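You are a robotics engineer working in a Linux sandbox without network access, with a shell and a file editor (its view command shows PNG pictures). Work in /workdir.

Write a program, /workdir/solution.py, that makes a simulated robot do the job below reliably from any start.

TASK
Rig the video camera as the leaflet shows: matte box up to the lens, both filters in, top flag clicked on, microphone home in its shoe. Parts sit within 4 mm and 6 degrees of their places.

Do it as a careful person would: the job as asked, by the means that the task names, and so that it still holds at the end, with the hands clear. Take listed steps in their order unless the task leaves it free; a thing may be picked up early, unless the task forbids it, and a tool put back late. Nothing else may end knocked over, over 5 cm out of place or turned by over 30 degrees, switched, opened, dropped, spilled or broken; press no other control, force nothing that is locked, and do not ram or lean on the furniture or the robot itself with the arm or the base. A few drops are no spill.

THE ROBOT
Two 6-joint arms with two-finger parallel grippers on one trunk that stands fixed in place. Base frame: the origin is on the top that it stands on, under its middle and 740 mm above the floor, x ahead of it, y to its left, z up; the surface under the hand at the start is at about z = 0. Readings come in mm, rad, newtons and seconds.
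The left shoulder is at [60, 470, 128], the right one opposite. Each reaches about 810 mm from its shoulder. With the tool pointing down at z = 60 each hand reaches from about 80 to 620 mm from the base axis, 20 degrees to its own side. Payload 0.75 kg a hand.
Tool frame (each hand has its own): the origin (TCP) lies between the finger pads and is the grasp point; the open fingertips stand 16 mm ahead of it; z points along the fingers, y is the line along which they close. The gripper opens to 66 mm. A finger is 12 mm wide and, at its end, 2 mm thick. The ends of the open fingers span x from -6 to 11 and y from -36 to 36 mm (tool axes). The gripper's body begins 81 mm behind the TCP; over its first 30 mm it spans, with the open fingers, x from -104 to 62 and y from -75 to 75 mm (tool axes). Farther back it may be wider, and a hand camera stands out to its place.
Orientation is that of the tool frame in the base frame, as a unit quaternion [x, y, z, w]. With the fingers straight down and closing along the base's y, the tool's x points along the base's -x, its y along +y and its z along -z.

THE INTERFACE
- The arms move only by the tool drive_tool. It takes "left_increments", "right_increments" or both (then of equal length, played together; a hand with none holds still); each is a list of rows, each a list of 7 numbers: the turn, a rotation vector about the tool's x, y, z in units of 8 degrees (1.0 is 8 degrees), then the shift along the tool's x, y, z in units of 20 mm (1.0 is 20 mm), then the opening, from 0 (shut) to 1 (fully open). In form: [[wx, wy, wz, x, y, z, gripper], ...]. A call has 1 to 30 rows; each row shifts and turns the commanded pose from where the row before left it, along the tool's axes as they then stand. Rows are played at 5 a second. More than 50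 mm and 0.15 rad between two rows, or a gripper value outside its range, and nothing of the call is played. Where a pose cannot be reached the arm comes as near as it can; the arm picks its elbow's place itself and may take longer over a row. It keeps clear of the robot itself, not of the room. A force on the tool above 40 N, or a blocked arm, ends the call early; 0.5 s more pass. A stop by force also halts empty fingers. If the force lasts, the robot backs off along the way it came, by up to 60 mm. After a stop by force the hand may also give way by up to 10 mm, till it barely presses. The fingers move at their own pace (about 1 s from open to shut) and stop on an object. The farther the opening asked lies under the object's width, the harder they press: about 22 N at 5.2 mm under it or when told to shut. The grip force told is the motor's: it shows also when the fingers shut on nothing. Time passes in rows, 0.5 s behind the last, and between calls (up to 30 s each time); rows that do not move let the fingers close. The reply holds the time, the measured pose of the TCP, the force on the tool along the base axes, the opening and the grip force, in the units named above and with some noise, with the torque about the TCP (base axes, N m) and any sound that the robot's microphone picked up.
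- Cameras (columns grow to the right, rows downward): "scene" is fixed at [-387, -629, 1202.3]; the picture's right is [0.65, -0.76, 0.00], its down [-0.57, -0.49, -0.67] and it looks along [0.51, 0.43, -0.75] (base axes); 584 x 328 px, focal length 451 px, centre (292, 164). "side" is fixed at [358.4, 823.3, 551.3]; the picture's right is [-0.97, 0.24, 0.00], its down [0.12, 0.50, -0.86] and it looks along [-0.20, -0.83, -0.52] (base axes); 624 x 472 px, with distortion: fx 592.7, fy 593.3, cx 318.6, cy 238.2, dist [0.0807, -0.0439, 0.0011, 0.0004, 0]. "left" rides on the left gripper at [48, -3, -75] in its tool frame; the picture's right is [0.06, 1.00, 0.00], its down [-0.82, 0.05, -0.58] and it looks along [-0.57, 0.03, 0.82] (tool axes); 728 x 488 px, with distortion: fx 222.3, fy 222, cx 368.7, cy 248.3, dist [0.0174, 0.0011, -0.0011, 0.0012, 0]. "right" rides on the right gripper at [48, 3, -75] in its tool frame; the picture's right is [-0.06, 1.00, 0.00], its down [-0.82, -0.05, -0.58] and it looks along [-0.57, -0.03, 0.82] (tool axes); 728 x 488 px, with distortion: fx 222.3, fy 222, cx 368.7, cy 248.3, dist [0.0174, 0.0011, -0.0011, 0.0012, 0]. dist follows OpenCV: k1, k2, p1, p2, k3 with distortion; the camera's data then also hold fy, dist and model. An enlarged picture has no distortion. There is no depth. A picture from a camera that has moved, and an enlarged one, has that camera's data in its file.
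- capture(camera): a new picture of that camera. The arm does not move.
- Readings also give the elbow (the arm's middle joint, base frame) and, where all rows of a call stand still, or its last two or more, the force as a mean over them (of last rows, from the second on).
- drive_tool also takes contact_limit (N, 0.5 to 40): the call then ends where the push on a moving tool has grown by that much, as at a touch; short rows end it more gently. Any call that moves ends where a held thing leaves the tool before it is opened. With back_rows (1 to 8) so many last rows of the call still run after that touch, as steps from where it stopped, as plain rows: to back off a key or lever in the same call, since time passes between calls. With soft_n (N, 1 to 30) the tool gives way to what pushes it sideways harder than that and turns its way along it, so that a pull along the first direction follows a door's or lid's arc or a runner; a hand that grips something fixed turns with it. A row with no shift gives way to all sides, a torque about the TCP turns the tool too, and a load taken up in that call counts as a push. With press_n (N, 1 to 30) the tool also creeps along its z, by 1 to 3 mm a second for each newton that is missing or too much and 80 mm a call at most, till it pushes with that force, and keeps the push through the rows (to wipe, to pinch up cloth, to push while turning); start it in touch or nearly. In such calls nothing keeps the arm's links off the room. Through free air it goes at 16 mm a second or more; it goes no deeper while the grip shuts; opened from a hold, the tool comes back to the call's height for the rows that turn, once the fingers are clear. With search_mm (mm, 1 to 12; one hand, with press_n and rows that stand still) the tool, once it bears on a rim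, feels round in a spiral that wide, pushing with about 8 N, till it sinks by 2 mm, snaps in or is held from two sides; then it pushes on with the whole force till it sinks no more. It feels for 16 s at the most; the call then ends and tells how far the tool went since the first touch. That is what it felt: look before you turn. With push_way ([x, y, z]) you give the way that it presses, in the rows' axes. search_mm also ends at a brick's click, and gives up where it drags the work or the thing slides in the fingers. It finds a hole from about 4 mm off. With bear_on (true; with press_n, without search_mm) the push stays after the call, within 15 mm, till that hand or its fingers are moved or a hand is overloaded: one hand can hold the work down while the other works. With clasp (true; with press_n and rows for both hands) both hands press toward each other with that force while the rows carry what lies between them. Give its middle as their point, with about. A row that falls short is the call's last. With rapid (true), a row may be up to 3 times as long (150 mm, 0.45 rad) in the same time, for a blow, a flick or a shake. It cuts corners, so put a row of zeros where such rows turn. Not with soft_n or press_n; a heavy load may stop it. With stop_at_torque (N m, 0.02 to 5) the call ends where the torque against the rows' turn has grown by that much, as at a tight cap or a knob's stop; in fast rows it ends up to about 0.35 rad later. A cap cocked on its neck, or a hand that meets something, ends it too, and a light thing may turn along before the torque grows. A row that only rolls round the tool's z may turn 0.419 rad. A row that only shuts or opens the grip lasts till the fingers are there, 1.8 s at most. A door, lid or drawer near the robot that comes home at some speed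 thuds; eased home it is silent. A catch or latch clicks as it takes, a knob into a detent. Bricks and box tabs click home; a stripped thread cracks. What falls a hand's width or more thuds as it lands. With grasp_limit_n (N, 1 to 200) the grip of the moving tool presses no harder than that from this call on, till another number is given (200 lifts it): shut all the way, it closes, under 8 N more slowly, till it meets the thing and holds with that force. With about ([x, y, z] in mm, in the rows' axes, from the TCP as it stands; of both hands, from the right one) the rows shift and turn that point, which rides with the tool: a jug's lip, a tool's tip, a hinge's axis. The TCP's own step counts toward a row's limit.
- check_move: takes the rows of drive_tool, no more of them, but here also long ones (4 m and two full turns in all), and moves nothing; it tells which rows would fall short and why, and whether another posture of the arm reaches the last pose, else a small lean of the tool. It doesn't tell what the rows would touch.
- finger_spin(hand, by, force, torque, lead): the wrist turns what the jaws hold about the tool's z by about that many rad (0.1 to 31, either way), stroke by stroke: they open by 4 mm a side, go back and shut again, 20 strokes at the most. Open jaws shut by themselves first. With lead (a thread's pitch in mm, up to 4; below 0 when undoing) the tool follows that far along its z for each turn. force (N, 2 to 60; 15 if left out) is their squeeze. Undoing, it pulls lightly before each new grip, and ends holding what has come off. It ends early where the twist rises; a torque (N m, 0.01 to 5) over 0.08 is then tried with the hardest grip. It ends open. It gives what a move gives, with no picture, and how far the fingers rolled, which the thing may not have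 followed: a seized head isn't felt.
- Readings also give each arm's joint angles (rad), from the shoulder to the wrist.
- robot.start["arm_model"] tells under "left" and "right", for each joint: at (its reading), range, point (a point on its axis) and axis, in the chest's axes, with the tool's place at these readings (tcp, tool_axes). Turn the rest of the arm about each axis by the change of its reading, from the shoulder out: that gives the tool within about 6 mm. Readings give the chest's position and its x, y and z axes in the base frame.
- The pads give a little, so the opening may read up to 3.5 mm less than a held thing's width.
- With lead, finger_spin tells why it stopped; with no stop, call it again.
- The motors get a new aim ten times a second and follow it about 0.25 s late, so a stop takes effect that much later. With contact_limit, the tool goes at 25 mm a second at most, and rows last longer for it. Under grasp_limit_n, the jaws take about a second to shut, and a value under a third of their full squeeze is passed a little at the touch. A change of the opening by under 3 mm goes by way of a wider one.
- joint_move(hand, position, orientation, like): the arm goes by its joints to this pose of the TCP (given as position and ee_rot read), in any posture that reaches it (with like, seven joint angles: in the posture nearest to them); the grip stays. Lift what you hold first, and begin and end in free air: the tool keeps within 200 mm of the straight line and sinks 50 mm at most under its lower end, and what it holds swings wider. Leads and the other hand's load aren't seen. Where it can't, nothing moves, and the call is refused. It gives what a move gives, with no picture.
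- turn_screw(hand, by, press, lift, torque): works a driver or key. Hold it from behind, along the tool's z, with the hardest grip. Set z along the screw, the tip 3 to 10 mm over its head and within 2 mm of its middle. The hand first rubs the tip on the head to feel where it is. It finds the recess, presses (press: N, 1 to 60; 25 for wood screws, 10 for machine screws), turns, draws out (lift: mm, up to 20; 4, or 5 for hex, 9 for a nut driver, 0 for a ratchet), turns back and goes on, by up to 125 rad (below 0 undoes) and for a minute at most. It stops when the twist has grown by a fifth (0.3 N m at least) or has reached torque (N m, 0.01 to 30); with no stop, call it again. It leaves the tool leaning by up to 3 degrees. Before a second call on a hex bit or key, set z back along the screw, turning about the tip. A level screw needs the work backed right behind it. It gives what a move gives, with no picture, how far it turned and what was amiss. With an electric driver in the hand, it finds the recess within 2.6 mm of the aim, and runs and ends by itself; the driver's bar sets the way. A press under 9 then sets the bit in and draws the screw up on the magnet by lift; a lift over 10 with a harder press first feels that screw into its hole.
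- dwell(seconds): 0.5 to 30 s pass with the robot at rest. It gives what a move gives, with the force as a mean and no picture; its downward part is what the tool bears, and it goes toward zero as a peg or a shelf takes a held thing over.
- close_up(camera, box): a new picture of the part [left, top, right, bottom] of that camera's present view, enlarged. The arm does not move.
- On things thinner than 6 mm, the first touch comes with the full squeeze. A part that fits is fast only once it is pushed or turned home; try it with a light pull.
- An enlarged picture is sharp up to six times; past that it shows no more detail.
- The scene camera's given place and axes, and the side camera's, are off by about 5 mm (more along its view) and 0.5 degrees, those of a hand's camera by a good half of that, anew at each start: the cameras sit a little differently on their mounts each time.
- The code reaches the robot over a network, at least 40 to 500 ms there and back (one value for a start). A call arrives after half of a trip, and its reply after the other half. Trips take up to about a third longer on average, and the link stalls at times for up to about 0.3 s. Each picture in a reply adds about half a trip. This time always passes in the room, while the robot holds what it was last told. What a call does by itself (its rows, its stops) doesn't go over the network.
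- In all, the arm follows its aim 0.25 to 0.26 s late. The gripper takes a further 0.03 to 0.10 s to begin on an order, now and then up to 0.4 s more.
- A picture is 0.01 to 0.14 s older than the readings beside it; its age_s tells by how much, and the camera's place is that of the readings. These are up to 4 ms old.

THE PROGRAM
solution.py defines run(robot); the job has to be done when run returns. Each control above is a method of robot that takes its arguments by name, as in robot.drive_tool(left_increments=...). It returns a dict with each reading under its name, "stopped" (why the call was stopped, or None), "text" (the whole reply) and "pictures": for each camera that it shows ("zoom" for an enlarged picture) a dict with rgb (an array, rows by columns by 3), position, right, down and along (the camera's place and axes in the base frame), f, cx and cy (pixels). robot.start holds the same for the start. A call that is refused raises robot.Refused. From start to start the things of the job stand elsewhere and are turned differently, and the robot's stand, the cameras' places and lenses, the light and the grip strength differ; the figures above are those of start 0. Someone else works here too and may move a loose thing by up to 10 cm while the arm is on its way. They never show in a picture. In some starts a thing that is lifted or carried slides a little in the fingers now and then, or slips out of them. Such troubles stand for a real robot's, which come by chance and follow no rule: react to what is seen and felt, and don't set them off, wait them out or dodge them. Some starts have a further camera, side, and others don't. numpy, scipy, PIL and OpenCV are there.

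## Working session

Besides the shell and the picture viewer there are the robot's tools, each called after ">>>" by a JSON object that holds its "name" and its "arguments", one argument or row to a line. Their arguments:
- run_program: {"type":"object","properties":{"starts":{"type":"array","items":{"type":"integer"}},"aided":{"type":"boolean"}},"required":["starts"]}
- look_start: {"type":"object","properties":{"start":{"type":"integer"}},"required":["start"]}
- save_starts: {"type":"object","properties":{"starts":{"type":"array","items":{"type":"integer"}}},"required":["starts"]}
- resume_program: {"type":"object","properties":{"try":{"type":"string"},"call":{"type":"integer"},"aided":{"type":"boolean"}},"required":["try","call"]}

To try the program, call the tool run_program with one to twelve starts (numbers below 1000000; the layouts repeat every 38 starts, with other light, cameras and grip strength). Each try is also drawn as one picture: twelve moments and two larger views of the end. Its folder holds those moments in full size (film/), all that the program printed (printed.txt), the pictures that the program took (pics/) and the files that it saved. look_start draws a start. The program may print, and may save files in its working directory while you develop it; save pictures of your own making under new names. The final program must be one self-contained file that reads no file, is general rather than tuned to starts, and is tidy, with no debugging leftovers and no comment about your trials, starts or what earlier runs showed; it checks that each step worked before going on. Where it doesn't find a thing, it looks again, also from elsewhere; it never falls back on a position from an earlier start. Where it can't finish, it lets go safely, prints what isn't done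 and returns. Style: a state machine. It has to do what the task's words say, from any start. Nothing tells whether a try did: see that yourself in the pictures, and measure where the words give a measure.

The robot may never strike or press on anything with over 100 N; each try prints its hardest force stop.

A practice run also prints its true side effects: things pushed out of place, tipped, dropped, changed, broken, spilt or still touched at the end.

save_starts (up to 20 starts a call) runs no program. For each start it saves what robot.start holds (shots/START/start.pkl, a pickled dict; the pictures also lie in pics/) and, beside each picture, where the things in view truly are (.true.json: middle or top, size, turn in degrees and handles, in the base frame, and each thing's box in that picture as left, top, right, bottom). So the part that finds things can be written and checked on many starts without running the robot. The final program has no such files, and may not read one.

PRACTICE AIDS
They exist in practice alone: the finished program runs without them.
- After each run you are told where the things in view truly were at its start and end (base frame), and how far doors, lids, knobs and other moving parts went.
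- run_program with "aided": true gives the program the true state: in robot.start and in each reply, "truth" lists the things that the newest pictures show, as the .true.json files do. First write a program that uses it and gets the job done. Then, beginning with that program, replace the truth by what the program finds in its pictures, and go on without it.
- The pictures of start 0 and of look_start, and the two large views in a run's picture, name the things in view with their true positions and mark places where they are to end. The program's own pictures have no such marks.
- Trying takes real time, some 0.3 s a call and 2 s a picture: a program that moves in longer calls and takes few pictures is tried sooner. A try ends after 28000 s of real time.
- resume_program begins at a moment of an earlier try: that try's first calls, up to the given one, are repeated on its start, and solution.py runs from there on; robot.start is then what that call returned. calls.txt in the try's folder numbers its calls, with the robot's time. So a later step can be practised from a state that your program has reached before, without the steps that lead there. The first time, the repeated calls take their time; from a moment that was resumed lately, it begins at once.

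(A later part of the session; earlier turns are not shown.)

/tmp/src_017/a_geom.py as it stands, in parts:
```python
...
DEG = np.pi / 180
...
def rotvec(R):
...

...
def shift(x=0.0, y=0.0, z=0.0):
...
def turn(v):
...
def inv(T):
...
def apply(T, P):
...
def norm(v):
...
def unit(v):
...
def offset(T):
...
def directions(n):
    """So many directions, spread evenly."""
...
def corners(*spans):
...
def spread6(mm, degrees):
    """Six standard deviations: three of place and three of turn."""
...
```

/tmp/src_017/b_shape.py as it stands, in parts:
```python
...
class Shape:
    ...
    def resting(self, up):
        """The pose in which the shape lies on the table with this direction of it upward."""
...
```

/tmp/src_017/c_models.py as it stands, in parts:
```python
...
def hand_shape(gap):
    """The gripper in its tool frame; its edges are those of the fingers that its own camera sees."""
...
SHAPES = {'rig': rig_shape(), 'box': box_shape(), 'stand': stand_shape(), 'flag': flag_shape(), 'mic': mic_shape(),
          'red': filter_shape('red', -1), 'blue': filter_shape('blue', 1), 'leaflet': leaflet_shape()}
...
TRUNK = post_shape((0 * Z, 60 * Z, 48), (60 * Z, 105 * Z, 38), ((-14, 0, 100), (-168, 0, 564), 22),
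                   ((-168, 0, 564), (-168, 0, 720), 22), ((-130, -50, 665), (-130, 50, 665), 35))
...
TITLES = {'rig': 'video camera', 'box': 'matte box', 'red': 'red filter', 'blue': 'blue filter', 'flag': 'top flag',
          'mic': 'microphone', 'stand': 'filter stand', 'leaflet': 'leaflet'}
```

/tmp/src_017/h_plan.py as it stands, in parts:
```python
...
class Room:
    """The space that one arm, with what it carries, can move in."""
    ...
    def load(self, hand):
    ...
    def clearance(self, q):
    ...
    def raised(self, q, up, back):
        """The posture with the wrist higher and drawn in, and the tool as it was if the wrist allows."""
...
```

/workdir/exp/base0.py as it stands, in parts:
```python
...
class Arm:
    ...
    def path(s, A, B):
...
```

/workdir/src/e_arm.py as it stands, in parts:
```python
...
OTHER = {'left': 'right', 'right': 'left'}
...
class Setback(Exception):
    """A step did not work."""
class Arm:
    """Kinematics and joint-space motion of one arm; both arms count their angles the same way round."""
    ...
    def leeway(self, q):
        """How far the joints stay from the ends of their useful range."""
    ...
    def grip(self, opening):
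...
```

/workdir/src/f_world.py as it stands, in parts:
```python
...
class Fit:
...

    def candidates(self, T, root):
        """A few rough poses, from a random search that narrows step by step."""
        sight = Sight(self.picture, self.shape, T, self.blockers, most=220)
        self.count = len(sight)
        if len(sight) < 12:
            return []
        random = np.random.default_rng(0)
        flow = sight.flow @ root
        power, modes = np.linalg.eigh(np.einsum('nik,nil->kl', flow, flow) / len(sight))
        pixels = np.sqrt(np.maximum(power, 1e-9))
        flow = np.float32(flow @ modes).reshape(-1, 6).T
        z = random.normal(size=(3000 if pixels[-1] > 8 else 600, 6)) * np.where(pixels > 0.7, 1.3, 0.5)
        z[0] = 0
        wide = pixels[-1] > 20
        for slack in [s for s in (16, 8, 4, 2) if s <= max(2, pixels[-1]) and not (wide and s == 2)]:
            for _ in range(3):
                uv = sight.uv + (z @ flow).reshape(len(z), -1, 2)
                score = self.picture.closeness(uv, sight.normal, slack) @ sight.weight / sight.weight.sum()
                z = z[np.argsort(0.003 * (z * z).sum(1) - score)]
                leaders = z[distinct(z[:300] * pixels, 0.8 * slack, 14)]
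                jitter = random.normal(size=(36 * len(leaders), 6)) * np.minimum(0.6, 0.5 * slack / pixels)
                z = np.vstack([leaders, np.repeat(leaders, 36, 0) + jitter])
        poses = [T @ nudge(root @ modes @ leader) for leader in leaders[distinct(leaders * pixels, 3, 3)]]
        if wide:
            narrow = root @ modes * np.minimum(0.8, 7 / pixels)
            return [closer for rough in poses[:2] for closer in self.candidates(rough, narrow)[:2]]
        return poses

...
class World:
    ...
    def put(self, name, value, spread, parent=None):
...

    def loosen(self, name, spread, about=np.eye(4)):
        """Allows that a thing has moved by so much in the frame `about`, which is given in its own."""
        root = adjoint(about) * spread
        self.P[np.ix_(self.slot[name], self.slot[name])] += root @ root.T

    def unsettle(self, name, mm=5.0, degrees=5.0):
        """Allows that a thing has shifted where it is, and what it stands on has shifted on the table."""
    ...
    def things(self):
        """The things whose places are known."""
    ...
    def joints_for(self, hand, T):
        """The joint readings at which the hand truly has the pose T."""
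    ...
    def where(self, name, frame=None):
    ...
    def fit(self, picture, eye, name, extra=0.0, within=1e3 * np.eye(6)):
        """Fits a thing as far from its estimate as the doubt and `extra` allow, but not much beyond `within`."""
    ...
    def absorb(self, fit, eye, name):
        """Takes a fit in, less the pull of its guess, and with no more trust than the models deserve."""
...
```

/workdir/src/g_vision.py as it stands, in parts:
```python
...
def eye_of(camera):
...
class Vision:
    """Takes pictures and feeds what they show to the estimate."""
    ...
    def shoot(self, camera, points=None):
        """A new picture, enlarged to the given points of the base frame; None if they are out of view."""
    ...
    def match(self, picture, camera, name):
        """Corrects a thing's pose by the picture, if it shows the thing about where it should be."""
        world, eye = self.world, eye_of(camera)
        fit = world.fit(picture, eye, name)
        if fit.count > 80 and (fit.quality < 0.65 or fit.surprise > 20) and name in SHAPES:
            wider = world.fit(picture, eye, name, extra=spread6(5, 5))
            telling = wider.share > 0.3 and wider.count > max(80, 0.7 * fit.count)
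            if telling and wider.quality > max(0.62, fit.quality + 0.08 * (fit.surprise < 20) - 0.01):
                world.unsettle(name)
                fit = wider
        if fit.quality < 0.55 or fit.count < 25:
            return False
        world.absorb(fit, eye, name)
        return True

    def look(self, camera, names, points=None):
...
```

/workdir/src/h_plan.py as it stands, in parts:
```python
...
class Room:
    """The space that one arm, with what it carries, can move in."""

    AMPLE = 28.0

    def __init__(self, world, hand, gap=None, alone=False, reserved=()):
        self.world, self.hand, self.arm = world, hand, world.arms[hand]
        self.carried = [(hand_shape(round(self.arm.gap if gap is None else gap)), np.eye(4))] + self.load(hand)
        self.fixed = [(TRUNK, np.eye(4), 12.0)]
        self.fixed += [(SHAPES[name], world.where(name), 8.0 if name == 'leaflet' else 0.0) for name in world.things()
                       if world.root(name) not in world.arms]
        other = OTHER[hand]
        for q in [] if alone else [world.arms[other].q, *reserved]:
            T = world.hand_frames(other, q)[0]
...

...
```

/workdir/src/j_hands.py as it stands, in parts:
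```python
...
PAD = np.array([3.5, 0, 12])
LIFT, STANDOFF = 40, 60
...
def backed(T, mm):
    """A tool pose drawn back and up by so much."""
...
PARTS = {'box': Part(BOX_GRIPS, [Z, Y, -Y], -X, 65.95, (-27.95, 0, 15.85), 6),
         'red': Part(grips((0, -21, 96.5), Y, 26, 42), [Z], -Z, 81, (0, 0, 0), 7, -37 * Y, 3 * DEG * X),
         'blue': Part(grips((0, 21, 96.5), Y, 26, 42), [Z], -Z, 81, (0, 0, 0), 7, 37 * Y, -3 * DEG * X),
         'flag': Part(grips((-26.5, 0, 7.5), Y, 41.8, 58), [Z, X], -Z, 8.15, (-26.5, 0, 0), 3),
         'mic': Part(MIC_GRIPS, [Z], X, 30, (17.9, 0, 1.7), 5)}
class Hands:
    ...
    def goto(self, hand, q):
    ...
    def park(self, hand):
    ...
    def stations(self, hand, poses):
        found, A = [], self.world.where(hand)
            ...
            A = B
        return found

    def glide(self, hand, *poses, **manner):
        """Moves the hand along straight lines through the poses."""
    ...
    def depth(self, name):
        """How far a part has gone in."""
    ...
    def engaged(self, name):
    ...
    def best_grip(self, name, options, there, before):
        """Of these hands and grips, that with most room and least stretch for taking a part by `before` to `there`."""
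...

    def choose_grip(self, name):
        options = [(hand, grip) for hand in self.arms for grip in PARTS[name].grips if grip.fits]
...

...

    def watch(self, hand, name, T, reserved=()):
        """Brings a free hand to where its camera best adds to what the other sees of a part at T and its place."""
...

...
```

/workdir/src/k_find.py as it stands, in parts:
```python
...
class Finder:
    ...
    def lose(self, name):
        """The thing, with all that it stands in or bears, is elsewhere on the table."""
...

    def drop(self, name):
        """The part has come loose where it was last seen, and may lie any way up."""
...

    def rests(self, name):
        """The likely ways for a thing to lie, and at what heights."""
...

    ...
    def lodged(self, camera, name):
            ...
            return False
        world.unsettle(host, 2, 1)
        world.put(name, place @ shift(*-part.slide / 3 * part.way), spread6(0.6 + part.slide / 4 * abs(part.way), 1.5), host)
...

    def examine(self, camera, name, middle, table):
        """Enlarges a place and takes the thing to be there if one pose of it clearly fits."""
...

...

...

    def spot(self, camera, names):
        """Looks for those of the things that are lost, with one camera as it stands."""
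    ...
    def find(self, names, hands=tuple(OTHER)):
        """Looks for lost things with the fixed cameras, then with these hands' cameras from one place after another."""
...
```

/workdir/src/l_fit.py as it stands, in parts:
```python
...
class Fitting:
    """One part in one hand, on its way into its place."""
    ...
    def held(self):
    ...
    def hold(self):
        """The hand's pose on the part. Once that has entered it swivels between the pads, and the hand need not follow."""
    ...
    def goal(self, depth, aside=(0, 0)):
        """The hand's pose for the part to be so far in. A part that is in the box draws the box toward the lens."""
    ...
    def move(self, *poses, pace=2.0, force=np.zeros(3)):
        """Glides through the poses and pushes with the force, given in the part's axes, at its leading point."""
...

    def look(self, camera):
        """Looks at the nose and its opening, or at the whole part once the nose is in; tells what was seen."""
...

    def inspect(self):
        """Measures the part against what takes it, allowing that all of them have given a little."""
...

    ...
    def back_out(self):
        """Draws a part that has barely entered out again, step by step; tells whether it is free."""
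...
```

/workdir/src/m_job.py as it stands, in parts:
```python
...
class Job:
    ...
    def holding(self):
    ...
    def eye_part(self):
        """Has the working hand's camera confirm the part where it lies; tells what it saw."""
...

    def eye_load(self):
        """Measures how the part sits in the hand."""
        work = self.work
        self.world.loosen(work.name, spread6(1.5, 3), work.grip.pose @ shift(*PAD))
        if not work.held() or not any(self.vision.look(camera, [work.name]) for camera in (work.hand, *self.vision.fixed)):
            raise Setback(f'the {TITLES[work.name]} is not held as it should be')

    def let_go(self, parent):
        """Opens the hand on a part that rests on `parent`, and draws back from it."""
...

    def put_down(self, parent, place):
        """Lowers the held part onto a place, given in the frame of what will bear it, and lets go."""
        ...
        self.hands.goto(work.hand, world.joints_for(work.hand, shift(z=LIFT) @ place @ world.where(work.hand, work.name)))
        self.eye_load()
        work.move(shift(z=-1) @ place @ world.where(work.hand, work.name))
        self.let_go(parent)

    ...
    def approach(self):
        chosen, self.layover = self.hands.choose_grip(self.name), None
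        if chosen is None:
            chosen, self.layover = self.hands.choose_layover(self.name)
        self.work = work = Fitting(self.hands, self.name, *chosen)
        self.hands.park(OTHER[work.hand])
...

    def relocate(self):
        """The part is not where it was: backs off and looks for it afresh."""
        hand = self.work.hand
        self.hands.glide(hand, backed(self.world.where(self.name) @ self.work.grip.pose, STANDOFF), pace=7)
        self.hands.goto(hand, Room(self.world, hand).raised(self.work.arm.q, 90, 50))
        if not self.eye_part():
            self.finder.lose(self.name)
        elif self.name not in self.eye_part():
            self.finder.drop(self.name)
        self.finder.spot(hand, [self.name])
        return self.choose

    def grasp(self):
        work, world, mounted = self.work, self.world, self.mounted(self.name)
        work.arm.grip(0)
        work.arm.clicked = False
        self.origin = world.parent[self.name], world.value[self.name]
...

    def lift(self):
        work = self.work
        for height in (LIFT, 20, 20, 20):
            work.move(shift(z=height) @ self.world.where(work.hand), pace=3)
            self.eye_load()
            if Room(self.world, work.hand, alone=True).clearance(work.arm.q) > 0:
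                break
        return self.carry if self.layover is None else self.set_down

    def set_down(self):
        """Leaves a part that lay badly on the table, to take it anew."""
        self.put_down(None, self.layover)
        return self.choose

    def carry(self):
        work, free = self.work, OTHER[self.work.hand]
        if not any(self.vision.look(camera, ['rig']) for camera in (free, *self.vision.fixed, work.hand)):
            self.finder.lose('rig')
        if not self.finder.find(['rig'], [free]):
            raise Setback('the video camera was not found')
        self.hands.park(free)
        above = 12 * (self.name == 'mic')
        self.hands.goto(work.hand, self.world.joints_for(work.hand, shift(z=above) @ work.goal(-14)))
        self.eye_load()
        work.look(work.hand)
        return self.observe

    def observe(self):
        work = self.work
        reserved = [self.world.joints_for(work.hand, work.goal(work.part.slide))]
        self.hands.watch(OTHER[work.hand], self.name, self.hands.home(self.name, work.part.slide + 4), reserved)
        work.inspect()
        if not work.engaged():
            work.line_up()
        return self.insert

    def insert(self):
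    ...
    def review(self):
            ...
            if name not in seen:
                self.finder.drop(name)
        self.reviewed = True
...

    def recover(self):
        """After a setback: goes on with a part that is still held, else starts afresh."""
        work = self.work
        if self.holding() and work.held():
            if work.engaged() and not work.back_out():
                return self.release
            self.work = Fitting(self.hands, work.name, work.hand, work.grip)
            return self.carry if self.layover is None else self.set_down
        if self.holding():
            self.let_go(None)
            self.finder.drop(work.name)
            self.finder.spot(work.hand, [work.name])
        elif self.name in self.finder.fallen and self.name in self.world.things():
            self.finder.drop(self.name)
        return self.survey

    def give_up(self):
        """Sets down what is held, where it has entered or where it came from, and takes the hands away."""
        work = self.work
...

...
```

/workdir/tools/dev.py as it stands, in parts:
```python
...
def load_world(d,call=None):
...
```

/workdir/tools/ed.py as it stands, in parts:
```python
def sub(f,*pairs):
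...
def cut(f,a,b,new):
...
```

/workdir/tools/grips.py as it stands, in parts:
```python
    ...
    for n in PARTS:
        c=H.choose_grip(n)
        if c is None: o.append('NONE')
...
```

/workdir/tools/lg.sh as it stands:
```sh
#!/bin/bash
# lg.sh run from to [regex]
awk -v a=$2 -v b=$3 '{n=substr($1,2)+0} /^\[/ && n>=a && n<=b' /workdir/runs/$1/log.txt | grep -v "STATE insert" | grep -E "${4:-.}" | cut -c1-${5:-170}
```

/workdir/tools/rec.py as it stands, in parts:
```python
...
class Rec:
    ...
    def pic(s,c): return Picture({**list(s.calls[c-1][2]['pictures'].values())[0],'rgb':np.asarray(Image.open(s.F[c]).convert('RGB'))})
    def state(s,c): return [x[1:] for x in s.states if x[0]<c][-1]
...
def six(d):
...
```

View /workdir/view/a.png

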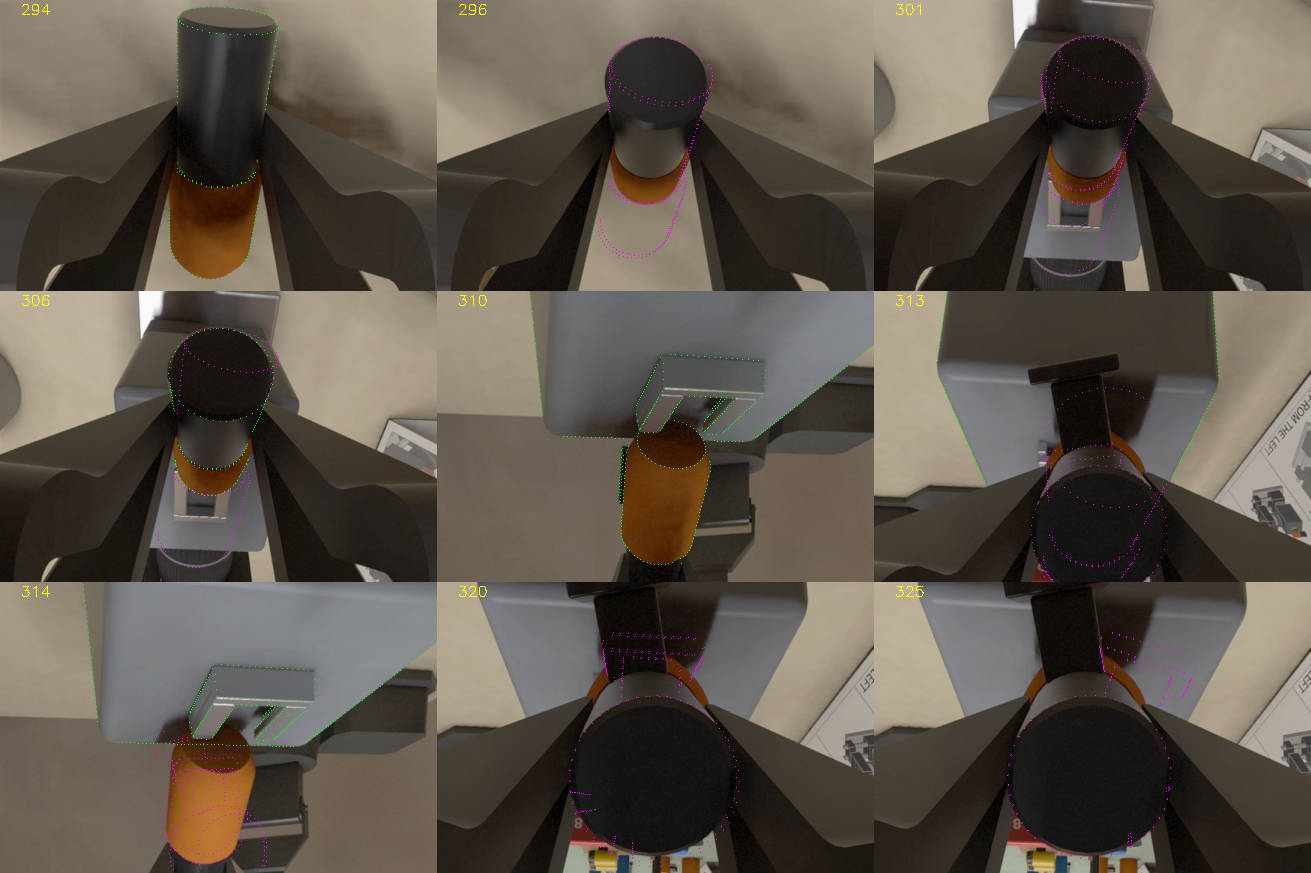

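```bash
cd /workdir; cat > /tmp/e.py <<'E'
from ed import *
sub('src/f_world.py',
"""    def loosen(self""",'''    def state(self):
        return {name: value.copy() for name, value in self.value.items()}, dict(self.parent), self.P.copy()

    def restore(self, state):
        self.value, self.parent, self.P = state

    def loosen(self''')
sub('src/g_vision.py',
"""    def look(self""",'''    def decide(self, name, parent, poses, spread, about, pictures):
        """Puts a thing at that one of several rough poses on `parent` which the pictures bear out best, if any.

        The poses are uncertain by `spread` in the frame `about`, which is given in the parent's.
        """
        world, best = self.world, (-np.inf, None)
        for T in poses:
            before, fits = world.state(), []
            world.put(name, T, np.zeros(6), parent)
            world.loosen(name, spread, inv(T) @ about)
            for camera in filter(pictures.get, pictures):
                fits.append(world.fit(pictures[camera], eye_of(camera), name))
                if fits[-1].fair():
                    world.absorb(fits[-1], eye_of(camera), name)
            score = sum((fit.quality - 0.4) * fit.count ** 0.3 for fit in fits)
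            if score > best[0] and any(fit.quality > 0.66 and fit.count > 60 for fit in fits):
                best = score, world.state()
            world.restore(before)
        if best[1]:
            world.restore(best[1])
        return bool(best[1])

    def look(self''',
"""        if fit.quality < 0.55 or fit.count < 25:
            return False
        world.absorb(fit, eye, name)
        return True
""","""        if fit.fair():
            world.absorb(fit, eye, name)
        return fit.fair()
""")
sub('src/f_world.py',
"""    def candidates(self""","""    def fair(self):
        return self.quality > 0.55 and self.count > 24

    def candidates(self""")
cut('src/k_find.py','        world.unsettle(host, 2, 1)','    def examine(','''        picture = self.vision.shoot(camera, apply(self.hands.home(name), SHAPES[name].middle) + 100 * directions(30))
        world.unsettle(host, 2, 1)
        poses = [place @ shift(*-out * part.way) for out in np.arange(0, part.slide - part.bite, 12)]
        if (picture and self.vision.match(picture, camera, host)
                and self.vision.decide(name, host, poses, spread6(0.6 + 4 * abs(part.way), 1.5), place, {camera: picture})):
            world.lost.discard(name)
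        return name in world.things()

''')
sub('src/h_plan.py',
"""        self.carried = [(hand_shape(round(self.arm.gap if gap is None else gap)), np.eye(4))] + self.load(hand)
""","""        self.carried = [(hand_shape(round(gap or self.arm.gap)), np.eye(4))] + ([] if gap else self.load(hand))
""",
'''"""The space that one arm, with what it carries, can move in."""''','''"""The space that one arm can move in: with what it carries, or empty and opened to a given gap."""''')
sub('src/j_hands.py',
"""            A = B
        return found
""","""            A = B
        return np.clip(found, self.arms[hand].low - 0.1, self.arms[hand].high + 0.1)
""")
cut('src/j_hands.py','    def choose_grip(','    def watch(','''    def choose_grip(self, name, options):
        """That one of these hands and grips which best serves to fit the part, or None."""
        options = [(hand, grip) for hand, grip in options if grip.fits]
        return self.best_grip(name, options, self.home(name), self.home(name, PARTS[name].slide + 8))

    def choose_layover(self, name, options):
        """A hand and grip, and a free place on the table at which to set a part down more as it has to sit."""
        world, shape, here, home = self.world, SHAPES[name], self.world.where(name), self.home(name)
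        spots, choices = corners(range(120, 481, 60), range(-480, 481, 60), [15]), []
        others = [(SHAPES[thing], world.where(thing)) for thing in world.things() if thing != name]
        for other, T in [(TRUNK, np.eye(4))] + others:
            spots = spots[other.depth(apply(inv(T), spots)) < -shape.reach - 40]
        for hand, arm in self.arms.items():
            postures = [(grip, world.joints_for(hand, here @ grip.pose)) for user, grip in options
                        if user == hand and (here @ grip.pose)[2, 2] < 0]
            usable = [(hand, grip) for grip, q in postures
                      if arm.leeway(q) > 0 and Room(world, hand, grip.opening, alone=True).clearance(q) > -2.5]
            handy = norm(spots - arm.shoulder - 340 * unit(home[:3, 3] - arm.shoulder + 200 * X))
            for k, up, yaw in itertools.product(np.argsort(handy)[:6], PARTS[name].ups, range(0, 360, 20)):
                T = shift(*spots[k, :2]) @ turn(yaw * DEG * Z) @ shape.resting(up)
                awry = 3 * np.arccos(up[2]) + norm(rotvec(inv(home) @ T))
                choices.append((awry + 0.003 * handy[k], T, usable[::1 + len(usable) // 40]))
        for _, T, usable in sorted(choices, key=lambda choice: choice[0]):
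            chosen = self.best_grip(name, usable, T, shift(z=LIFT) @ T)
            if chosen:
                return chosen, T
        raise Setback(f'there is no way to grip the {TITLES[name]} and set it down better')

''')
sub('src/l_fit.py',
"""    def inspect(self):""",'''    def gauge(self):
        """Measures how the part sits in the hand, where it may have slid and swivelled; tells if that worked."""
        world, cameras, pads = self.world, (self.hand, *self.vision.fixed, OTHER[self.hand]), shift(*PAD)
        world.loosen(self.name, spread6(1.5, 3), world.where(self.hand, self.name) @ pads)
        if not self.held() or self.vision.look(self.hand, [self.name]):
            return self.held()
        reach = norm(apply(world.where(self.name, self.hand), SHAPES[self.name].points) - PAD).max()
        around = apply(world.where(self.hand), PAD + reach * directions(30))
        poses = [pads @ turn(swivel * DEG * Y) @ inv(self.grip.pose @ pads) for swivel in range(-105, 106, 15)]
        return self.vision.decide(self.name, self.hand, poses, spread6((5, 1, 5), (4, 6, 4)), pads,
                                  {camera: self.vision.shoot(camera, around) for camera in cameras})

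    def slipped(self):
        """Whether the part sits quite otherwise in the hand than it was taken."""
        change = offset(inv(self.grip.pose) @ self.hold())
        return norm(change[:3]) > 8 or norm(change[3:]) > 10 * DEG

    def as_held(self):
        return self.hand, self.grip._replace(pose=self.hold())

    def inspect(self):''')
cut('src/m_job.py','    def eye_load(','    def let_go(','''    def eye_load(self):
        if not self.work.gauge():
            raise Setback(f'the {TITLES[self.name]} is not held as it should be')

''')
sub('src/m_job.py',
"""        self.eye_load()
        work.move(shift(z=-1)""","""        work.gauge()
        work.move(shift(z=-1)""",
"""        chosen, self.layover = self.hands.choose_grip(self.name), None
        if chosen is None:
            chosen, self.layover = self.hands.choose_layover(self.name)
""","""        options = list(itertools.product(self.arms, PARTS[self.name].grips))
        chosen, self.layover = self.hands.choose_grip(self.name, options), None
        if chosen is None:
            chosen, self.layover = self.hands.choose_layover(self.name, options)
""")
cut('src/m_job.py','    def relocate(','    def grasp(','''    def relocate(self):
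        """The part is not where it was: backs off and looks for it afresh."""
        hand, last = self.work.hand, self.world.where(self.name)
        self.hands.glide(hand, backed(last @ self.work.grip.pose, STANDOFF), pace=7)
        self.hands.goto(hand, Room(self.world, hand).raised(self.work.arm.q, 90, 50))
        seen = self.eye_part()
        if not seen:
            self.finder.lose(self.name)
        elif self.name not in seen:
            self.finder.drop(self.name, last)
        self.finder.spot(hand, [self.name])
        if not self.finder.find([self.name]):
            self.finder.drop(self.name, last)
        return self.choose

''')
cut('src/m_job.py','    def lift(','    def observe(','''    def lift(self):
        """Raises the part till it is clear of what it stood on or in."""
        work = self.work
        for height, enough in ((LIFT, 8), (20, 0), (20, 0), (20, 0)):
            if Room(self.world, work.hand, alone=True).clearance(work.arm.q) < enough:
                work.move(shift(z=height) @ self.world.where(work.hand), pace=3)
                self.eye_load()
        return self.carry if self.layover is None else self.set_down

    def set_down(self):
        """Leaves a part that lay badly, or sits badly in the hand, on the table, to take it anew."""
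        if self.layover is None or self.work.slipped():
            self.layover = self.hands.choose_layover(self.name, [self.work.as_held()])[1]
        self.put_down(None, self.layover)
        self.finder.fallen[self.name] = self.layover
        return self.choose

    def carry(self):
        """Brings the part to its opening, with a halt on the way to see that it still sits well."""
        work, free = self.work, OTHER[self.work.hand]
        if not any(self.vision.look(camera, ['rig']) for camera in (free, *self.vision.fixed, work.hand)):
            self.finder.lose('rig')
        if not self.finder.find(['rig'], [free]):
            raise Setback('the video camera was not found')
        self.hands.park(free)
        for out in (36, 14, 14):
            if work.slipped() and not self.hands.choose_grip(self.name, [work.as_held()]):
                return self.set_down
            q = self.world.joints_for(work.hand, shift(z=out * (self.name == 'mic')) @ work.goal(-out))
            if abs(q - work.arm.q) @ Arm.LEVER > 15 and (out < 20 or work.arm.leeway(q) > 0.1):
                self.hands.goto(work.hand, q)
                self.eye_load()
                work.look(work.hand)
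        return self.observe

''')
cut('src/m_job.py','    def recover(','    def give_up(','''    def recover(self):
        """After a setback: goes on with a part that is still held, else starts afresh."""
        work = self.work
        if self.holding() and work.held():
            known = work.gauge()
            if work.engaged() and not (known and work.back_out()):
                return self.release
            self.work = Fitting(self.hands, self.name, work.hand, work.grip)
            return self.lift if known else self.set_down
        if self.holding():
            self.let_go(None)
            self.finder.drop(self.name, self.world.where(self.name))
            self.finder.spot(work.hand, [self.name])
        elif self.name in self.finder.fallen and self.name in self.world.things():
            self.finder.drop(self.name, self.world.where(self.name))
        return self.survey

''')
sub('src/m_job.py',"self.finder.drop(name)","self.finder.drop(name, self.world.where(name))")
cut('src/k_find.py','    def drop(','    def rests(','''    def drop(self, name, last):
        """The part has come loose at that pose, and may lie any way up."""
        self.world.put(name, last, spread6(80, 20))
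        self.fallen[name] = last
        self.lose(name)

''')
E
PYTHONPATH=tools python3 /tmp/e.py; sed -i 's/choose_grip(n)/choose_grip(n,list(itertools.product(w.arms,PARTS[n].grips)))/' tools/grips.py; cat tools/grips.py; cat > /tmp/t.py <<'E'
import sys;sys.path.insert(0,'tools')
from rec import *
r=Rec('018_start30')
for snapc,pics in ((298,dict(left=296,scene=297)),(298,dict(left=296)),(298,dict(scene=297)),(322,dict(left=320,scene=321)),(322,dict(left=320)),(322,dict(scene=321))):
    w=load_world('018_start30',snapc);v=Vision.__new__(Vision);v.world=w
    g=load_world('018_start30',294).where('left','mic');pads=shift(*PAD)
    poses=[pads @ turn(s * DEG * Y) @ inv(g @ pads) for s in range(-105, 106, 15)]
    t=time.time();P={c:r.pic(k) for c,k in pics.items()};ok=v.decide('mic','left',poses,spread6((5,1,5),(4,6,4)),pads,P)
    print(ok,six(inv(g@pads)@w.where('left','mic')@pads),time.time()-t,[(c,round(w.fit(p,eye_of(c),'mic').quality,2)) for c,p in P.items()])
E
python3 /tmp/t.py
```

```text
import sys;sys.path.insert(0,'/workdir/tools')
from dev import *
for s in map(int,sys.argv[1:]):
    w,v=true_world(s);H=Hands(w,v);o=[];t=time.time()
    for n in PARTS:
        c=H.choose_grip(n,list(itertools.product(w.arms,PARTS[n].grips)))
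        if c is None: o.append('NONE')
        else:
            h,g=c;G=g.pose;a=w.arms[h]
            qs=[w.joints_for(h,T@G) for T in (w.where(n),H.home(n,PARTS[n].slide+8),H.home(n))]
            b=[q[2]-a.crook for q in qs]
            cl=min(Room(w,h,gap,alone=True).clearance(q) for gap,q in zip((g.opening,g.width+6),qs[::2]))
            o.append(f'{h[0]} {np.arccos(-G[2,2])/DEG:2.0f} r{np.arcsin(abs(G[2,1]))/DEG:.0f} b{b[0]:.1f},{b[1]:.2f} l{min(a.leeway(q) for q in qs):.2f} c{cl:2.0f}')
        w.put(n,PLACES[n][1],spread6(1,1),PLACES[n][0])
    print(f'{s:2d}',' | '.join(o),'%.1fs'%(time.time()-t))
True (2.5 -0.0 -4.5 | 0.0 -38.7 0.5) 2.285682201385498 [('left', np.float64(0.76)), ('scene', np.float64(0.78))]
True (2.6 0.0 -4.6 | 0.2 -38.6 0.5) 1.643756628036499 [('left', np.float64(0.76))]
True (4.8 -0.7 -4.9 | 0.1 -38.6 0.0) 0.6426663398742676 [('scene', np.float64(0.81))]
True (0.2 0.2 -5.3 | -10.5 -73.7 8.1) 2.52500057220459 [('left', np.float64(0.77)), ('scene', np.float64(0.88))]
True (-0.2 0.2 -5.4 | -10.4 -73.7 8.2) 1.6683340072631836 [('left', np.float64(0.79))]
True (0.5 -0.5 -6.1 | -10.3 -73.7 7.5) 0.8925011157989502 [('scene', np.float64(0.88))]
```

```bash
cd /workdir; grep -n -A14 "def resting" src/b_shape.py; tools/lg.sh 018_start10 0 400 'STATE (seat|release|review|grasp)| err' 190 | tail -62
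```

```text
137:    def resting(self, up):
138-        """The pose in which the shape lies on the table with this direction of it upward."""
139-        T = upright(up)
140-        return shift(z=-apply(T, self.points)[:, 2].min()) @ T
141-
142-    def contour(self, eye):
143-        """Where each edge point appears from the eye, whether it is on a silhouette, and whether it faces the eye."""
144-        at, along, out = self.rows[:, :3], self.rows[:, 3:6], self.rows[:, 6:9]
145-        spread, radius = self.rows[:, 9], self.rows[:, 10]
146-        back = eye - at
147-        back -= along * (back * along).sum(1)[:, None]
148-        lean = np.minimum(radius / np.maximum(norm(back), 1e-6), 0.9)[:, None]
149-        back = unit(back)
150-        n = np.cross(along, back)
151-        n *= np.where((n * out).sum(1) < 0, -1, 1)[:, None]
[74 113s]  err d64.7 (1.2 -0.1 -0.1 | 0.1 -0.4 -0.0) grip (-0.8 0.2 -0.6 | 0.4 0.1 -0.3) b0 lag1.6
[74 113s] STATE seat box right gap 55.50 (-0.8 0.2 -0.6 | 0.4 0.1 -0.3)
[78 118s]  err d64.7 (1.2 0.1 -0.2 | 0.0 -0.5 -0.1) grip (-0.8 0.3 -0.7 | 0.3 0.2 -0.3) b0 lag2.5
[82 123s]  err d64.6 (1.3 0.1 -0.1 | -0.0 -0.5 -0.1) grip (-0.7 0.3 -0.8 | 0.5 0.1 -0.2) b0 lag3.3
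[86 130s]  err d64.0 (2.0 0.5 0.0 | -0.0 -0.8 -0.0) grip (-0.7 0.4 -0.8 | 0.5 0.2 -0.1) b0 lag4.2
[90 136s]  err d63.8 (2.2 0.7 0.0 | -0.0 -0.9 -0.0) grip (-0.8 0.3 -0.7 | 0.6 0.3 -0.1) b0 lag5.6
[94 143s]  err d63.6 (2.4 0.7 0.0 | -0.0 -1.0 -0.1) grip (-0.8 0.3 -0.8 | 0.6 0.4 -0.1) b0 lag6.0
[98 150s]  err d63.5 (2.4 0.7 -0.0 | -0.0 -1.0 -0.1) grip (-0.8 0.3 -0.8 | 0.6 0.5 -0.1) b0 lag6.0
[102 157s]  err d63.6 (2.4 0.7 0.0 | -0.0 -0.9 -0.1) grip (-0.8 0.3 -0.9 | 0.6 0.5 -0.0) b0 lag6.0
[102 157s] STATE release box right gap 55.50 (-0.8 0.3 -0.9 | 0.6 0.5 -0.0)
[106 163s]  err d64.2 (1.7 0.4 -0.2 | 0.2 -0.0 -0.1) grip  b0 lag6.0
[115 188s] STATE grasp red
[126 211s]  err d-23.1 (-1.1 -5.5 104.1 | 2.7 -1.3 0.1) box (1.3 0.4 -0.1 | 0.0 0.2 -0.0) grip (0.1 0.0 0.7 | -0.8 0.2 -0.7) b0 lag0.0
[129 216s]  err d-0.3 (-2.1 -1.2 81.3 | 2.9 0.7 0.1) box (1.4 0.3 -0.1 | 0.1 0.2 -0.1) grip (0.0 0.1 0.8 | -0.7 0.2 -0.7) b0 lag0.0
[138 234s]  err d7.9 (-0.3 0.1 73.1 | 2.9 0.8 -0.0) box (0.2 0.1 0.0 | 0.2 -0.1 0.1) grip (0.2 0.1 0.6 | -0.6 0.0 -0.6) b0 lag0.0
[141 238s]  err d21.2 (-0.2 -0.7 59.8 | -0.5 -0.0 0.3) box (-0.2 0.2 -0.0 | 0.2 0.1 0.0) grip (0.0 -0.0 0.6 | -0.7 -0.1 -0.5) b0 lag0.0
[144 243s]  err d39.9 (0.1 -0.3 41.1 | 0.3 -0.3 0.4) box (-0.1 0.9 -0.0 | -0.3 0.1 -0.3) grip (0.1 -0.2 0.5 | -0.8 -0.1 -0.6) b0 lag0.0
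[147 247s]  err d57.2 (0.3 0.3 23.8 | 0.7 -0.8 -0.0) box (-0.3 1.0 -0.1 | -0.5 0.2 0.1) grip (0.1 -0.2 0.4 | -0.8 -0.4 -0.7) b0 lag0.0
[150 251s]  err d75.8 (-0.2 -0.4 5.2 | 0.2 -0.1 0.0) box (-0.5 0.5 0.2 | -0.1 0.4 0.5) grip (-0.1 -0.3 0.7 | -0.7 -0.2 -0.5) b0 lag0.5
[153 255s]  err d80.9 (1.0 -0.3 0.1 | 0.2 -0.8 -0.0) box (0.0 0.5 0.3 | -0.2 0.6 0.5) grip (-0.3 -0.2 1.0 | -0.6 -0.2 -0.3) b0 lag0.1
[153 255s] STATE seat red left gap 24.80 (-0.3 -0.2 1.0 | -0.6 -0.2 -0.3)
[157 260s]  err d80.9 (-0.7 -0.1 0.1 | 0.2 0.1 -0.3) box (-0.0 -0.0 0.3 | -0.1 0.4 0.0) grip (-0.3 0.3 1.0 | -0.2 0.6 -0.4) b0 lag0.1
[157 260s] STATE release red left gap 24.80 (-0.3 0.3 1.0 | -0.2 0.6 -0.4)
[161 266s]  err d81.0 (-0.3 -0.4 0.0 | -0.0 -0.0 -0.1) box (0.1 0.1 0.3 | -0.4 0.5 -0.1) grip  b0 lag0.2
[168 285s] STATE grasp blue
[180 308s]  err d-24.5 (0.9 -3.5 105.5 | -3.0 -1.3 -0.7) box (-0.0 0.1 0.3 | -0.2 0.6 0.1) grip (-2.0 0.1 1.2 | -0.6 0.3 0.3) b0 lag0.0
[184 314s]  err d-4.4 (0.7 1.4 85.4 | -2.6 0.4 0.4) box (0.5 -0.2 0.3 | 0.0 0.5 0.0) grip (-2.0 0.4 1.4 | -0.2 0.3 0.4) b0 lag0.0
[191 327s]  err d2.5 (0.5 -0.2 78.5 | -3.2 0.8 0.4) box (1.1 -0.3 0.5 | 0.0 0.2 0.1) grip (-2.0 0.4 1.3 | -0.0 0.0 0.7) b0 lag0.0
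[196 337s]  err d10.8 (0.0 -0.5 70.2 | -3.0 0.4 -0.0) box (0.6 0.1 0.4 | -0.0 0.5 0.1) grip (-2.1 0.4 1.4 | -0.2 0.1 0.5) b0 lag0.0
[199 342s]  err d27.8 (0.5 0.3 53.2 | 0.2 -0.2 -0.2) box (0.8 0.2 0.5 | 0.1 0.4 -0.0) grip (-1.9 0.3 1.3 | -0.2 0.3 0.4) b0 lag0.0
[202 347s]  err d44.2 (0.3 0.3 36.8 | 0.1 -0.3 -0.2) box (0.6 0.3 0.4 | 0.1 0.3 0.1) grip (-2.1 0.5 1.3 | -0.5 0.5 0.2) b0 lag0.0
[205 352s]  err d61.6 (0.2 -0.0 19.4 | 0.0 0.1 -0.5) box (0.2 0.2 0.4 | 0.1 0.3 0.5) grip (-2.0 0.4 1.2 | -0.6 0.4 0.1) b0 lag1.1
[208 356s]  err d80.0 (1.2 -0.8 1.0 | -0.6 -0.7 0.1) box (1.9 0.2 0.4 | 0.1 0.4 0.4) grip (-2.2 -0.0 0.6 | -0.6 0.5 1.1) b0 lag1.5
[208 356s] STATE seat blue left gap 24.80 (-2.2 -0.0 0.6 | -0.6 0.5 1.1)
[212 362s]  err d79.4 (0.4 -0.7 1.6 | -0.3 -0.4 0.2) box (2.0 0.1 0.4 | 0.2 0.3 -0.0) grip (-2.1 -0.1 0.4 | -0.5 0.4 1.4) b0 lag1.2
[216 368s]  err d80.1 (0.8 -0.7 0.9 | -0.3 -0.5 0.3) box (1.2 0.2 0.4 | 0.2 0.4 0.0) grip (-2.2 -0.0 0.4 | -0.5 0.4 1.4) b0 lag2.3
[220 374s]  err d80.5 (0.5 -0.7 0.5 | -0.3 -0.3 0.3) box (1.0 0.3 0.4 | 0.1 0.4 -0.0) grip (-2.1 -0.0 0.3 | -0.8 0.2 1.4) b0 lag3.0
[220 374s] STATE release blue left gap 24.80 (-2.1 -0.0 0.3 | -0.8 0.2 1.4)
[224 380s]  err d80.8 (1.0 0.3 0.2 | 0.0 -0.5 -0.6) box (1.1 0.2 0.3 | 0.1 0.4 0.1) grip  b0 lag3.3
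[233 403s] STATE grasp flag
[245 430s]  err d-18.1 (-0.9 -1.4 26.3 | 0.6 0.4 0.2) box (0.3 0.1 0.3 | 0.1 1.0 0.2) grip (-1.2 0.1 0.1 | 0.3 -0.1 -0.1) b0 lag0.0
[248 434s]  err d-3.7 (1.2 -0.5 11.9 | -0.2 -0.1 0.3) box (0.3 0.0 0.3 | 0.2 1.1 0.2) grip (-1.2 0.2 0.2 | 0.3 -0.1 0.0) b0 lag0.0
[254 446s]  err d2.4 (0.4 -0.1 5.7 | 0.2 -0.9 0.2) box (0.8 -0.3 0.4 | 0.2 1.6 -0.2) grip (-1.1 0.2 0.0 | 0.5 0.0 0.4) b0 lag0.0
[258 455s]  err d4.8 (0.3 -0.4 3.3 | -0.4 0.6 1.1) box (0.9 -0.4 0.6 | 0.2 1.2 -0.9) grip (-1.1 0.2 0.0 | 0.3 -0.1 0.2) b0 lag0.0
[258 455s] STATE seat flag right gap 41.20 (-1.1 0.2 0.0 | 0.3 -0.1 0.2)
[262 461s]  err d7.7 (0.1 -0.1 0.5 | 0.3 -0.6 1.3) box (2.0 -0.2 0.8 | -0.1 0.5 -0.9) grip (-1.1 0.2 0.2 | 0.4 -0.3 0.2) b0 lag0.0
[266 467s]  err d7.5 (0.0 -0.2 0.6 | 0.4 -1.0 1.3) box (1.2 -0.1 0.8 | -0.2 0.9 -0.9) grip (-1.1 0.2 0.2 | 0.5 -0.3 0.2) b0 lag0.3
[270 472s]  err d7.5 (-0.0 -0.2 0.6 | 0.4 -0.9 1.2) box (0.9 -0.0 0.9 | -0.3 0.9 -1.0) grip (-1.1 0.2 0.3 | 0.5 -0.3 0.2) b0 lag0.7
[270 472s] STATE release flag right gap 41.20 (-1.1 0.2 0.3 | 0.5 -0.3 0.2)
[274 478s]  err d7.8 (-0.3 -0.1 0.3 | 0.4 -0.7 1.6) box (1.3 -0.3 0.8 | -0.0 0.8 -0.6) grip  b0 lag1.2
[282 500s] STATE grasp mic
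[293 521s]  err d-15.5 (-45.5 0.3 15.2 | 0.1 -0.2 0.1) grip (-1.0 0.5 0.8 | -0.2 1.1 -0.5) b0 lag0.0
[296 525s]  err d-3.1 (-33.1 0.1 0.5 | 0.3 0.1 0.0) grip (-1.0 0.5 0.8 | -0.2 1.1 -0.3) b0 lag0.0
[305 542s]  err d3.1 (-26.9 -1.0 0.4 | 0.5 0.1 0.5) grip (-1.0 0.5 0.8 | -0.0 1.1 -0.2) b0 lag0.0
[309 551s]  err d7.2 (-22.8 -0.2 0.3 | 0.2 0.3 0.4) grip (-0.9 0.4 0.7 | 0.1 0.7 -0.1) b0 lag0.0
[312 554s]  err d19.9 (-10.1 0.7 0.1 | 0.8 0.3 0.2) grip (-1.0 0.4 0.7 | 0.6 0.7 -0.2) b0 lag0.0
[315 558s]  err d29.9 (-0.1 -0.8 -0.0 | -0.5 0.3 -0.1) grip (-1.0 0.2 0.7 | -0.3 0.8 0.1) b0 lag0.0
[315 558s] STATE seat mic left gap 21.40 (-1.0 0.2 0.7 | -0.3 0.8 0.1)
[319 562s]  err d30.6 (0.6 0.7 -0.1 | 1.2 0.9 0.2) grip (-0.9 0.4 0.7 | 0.6 0.3 -0.1) b0 lag0.1
[319 562s] STATE release mic left gap 21.40 (-0.9 0.4 0.7 | 0.6 0.3 -0.1)
[323 568s]  err d30.4 (0.4 0.7 -0.2 | 0.5 -0.1 0.9) grip  b0 lag0.0
[323 568s] STATE review None
```

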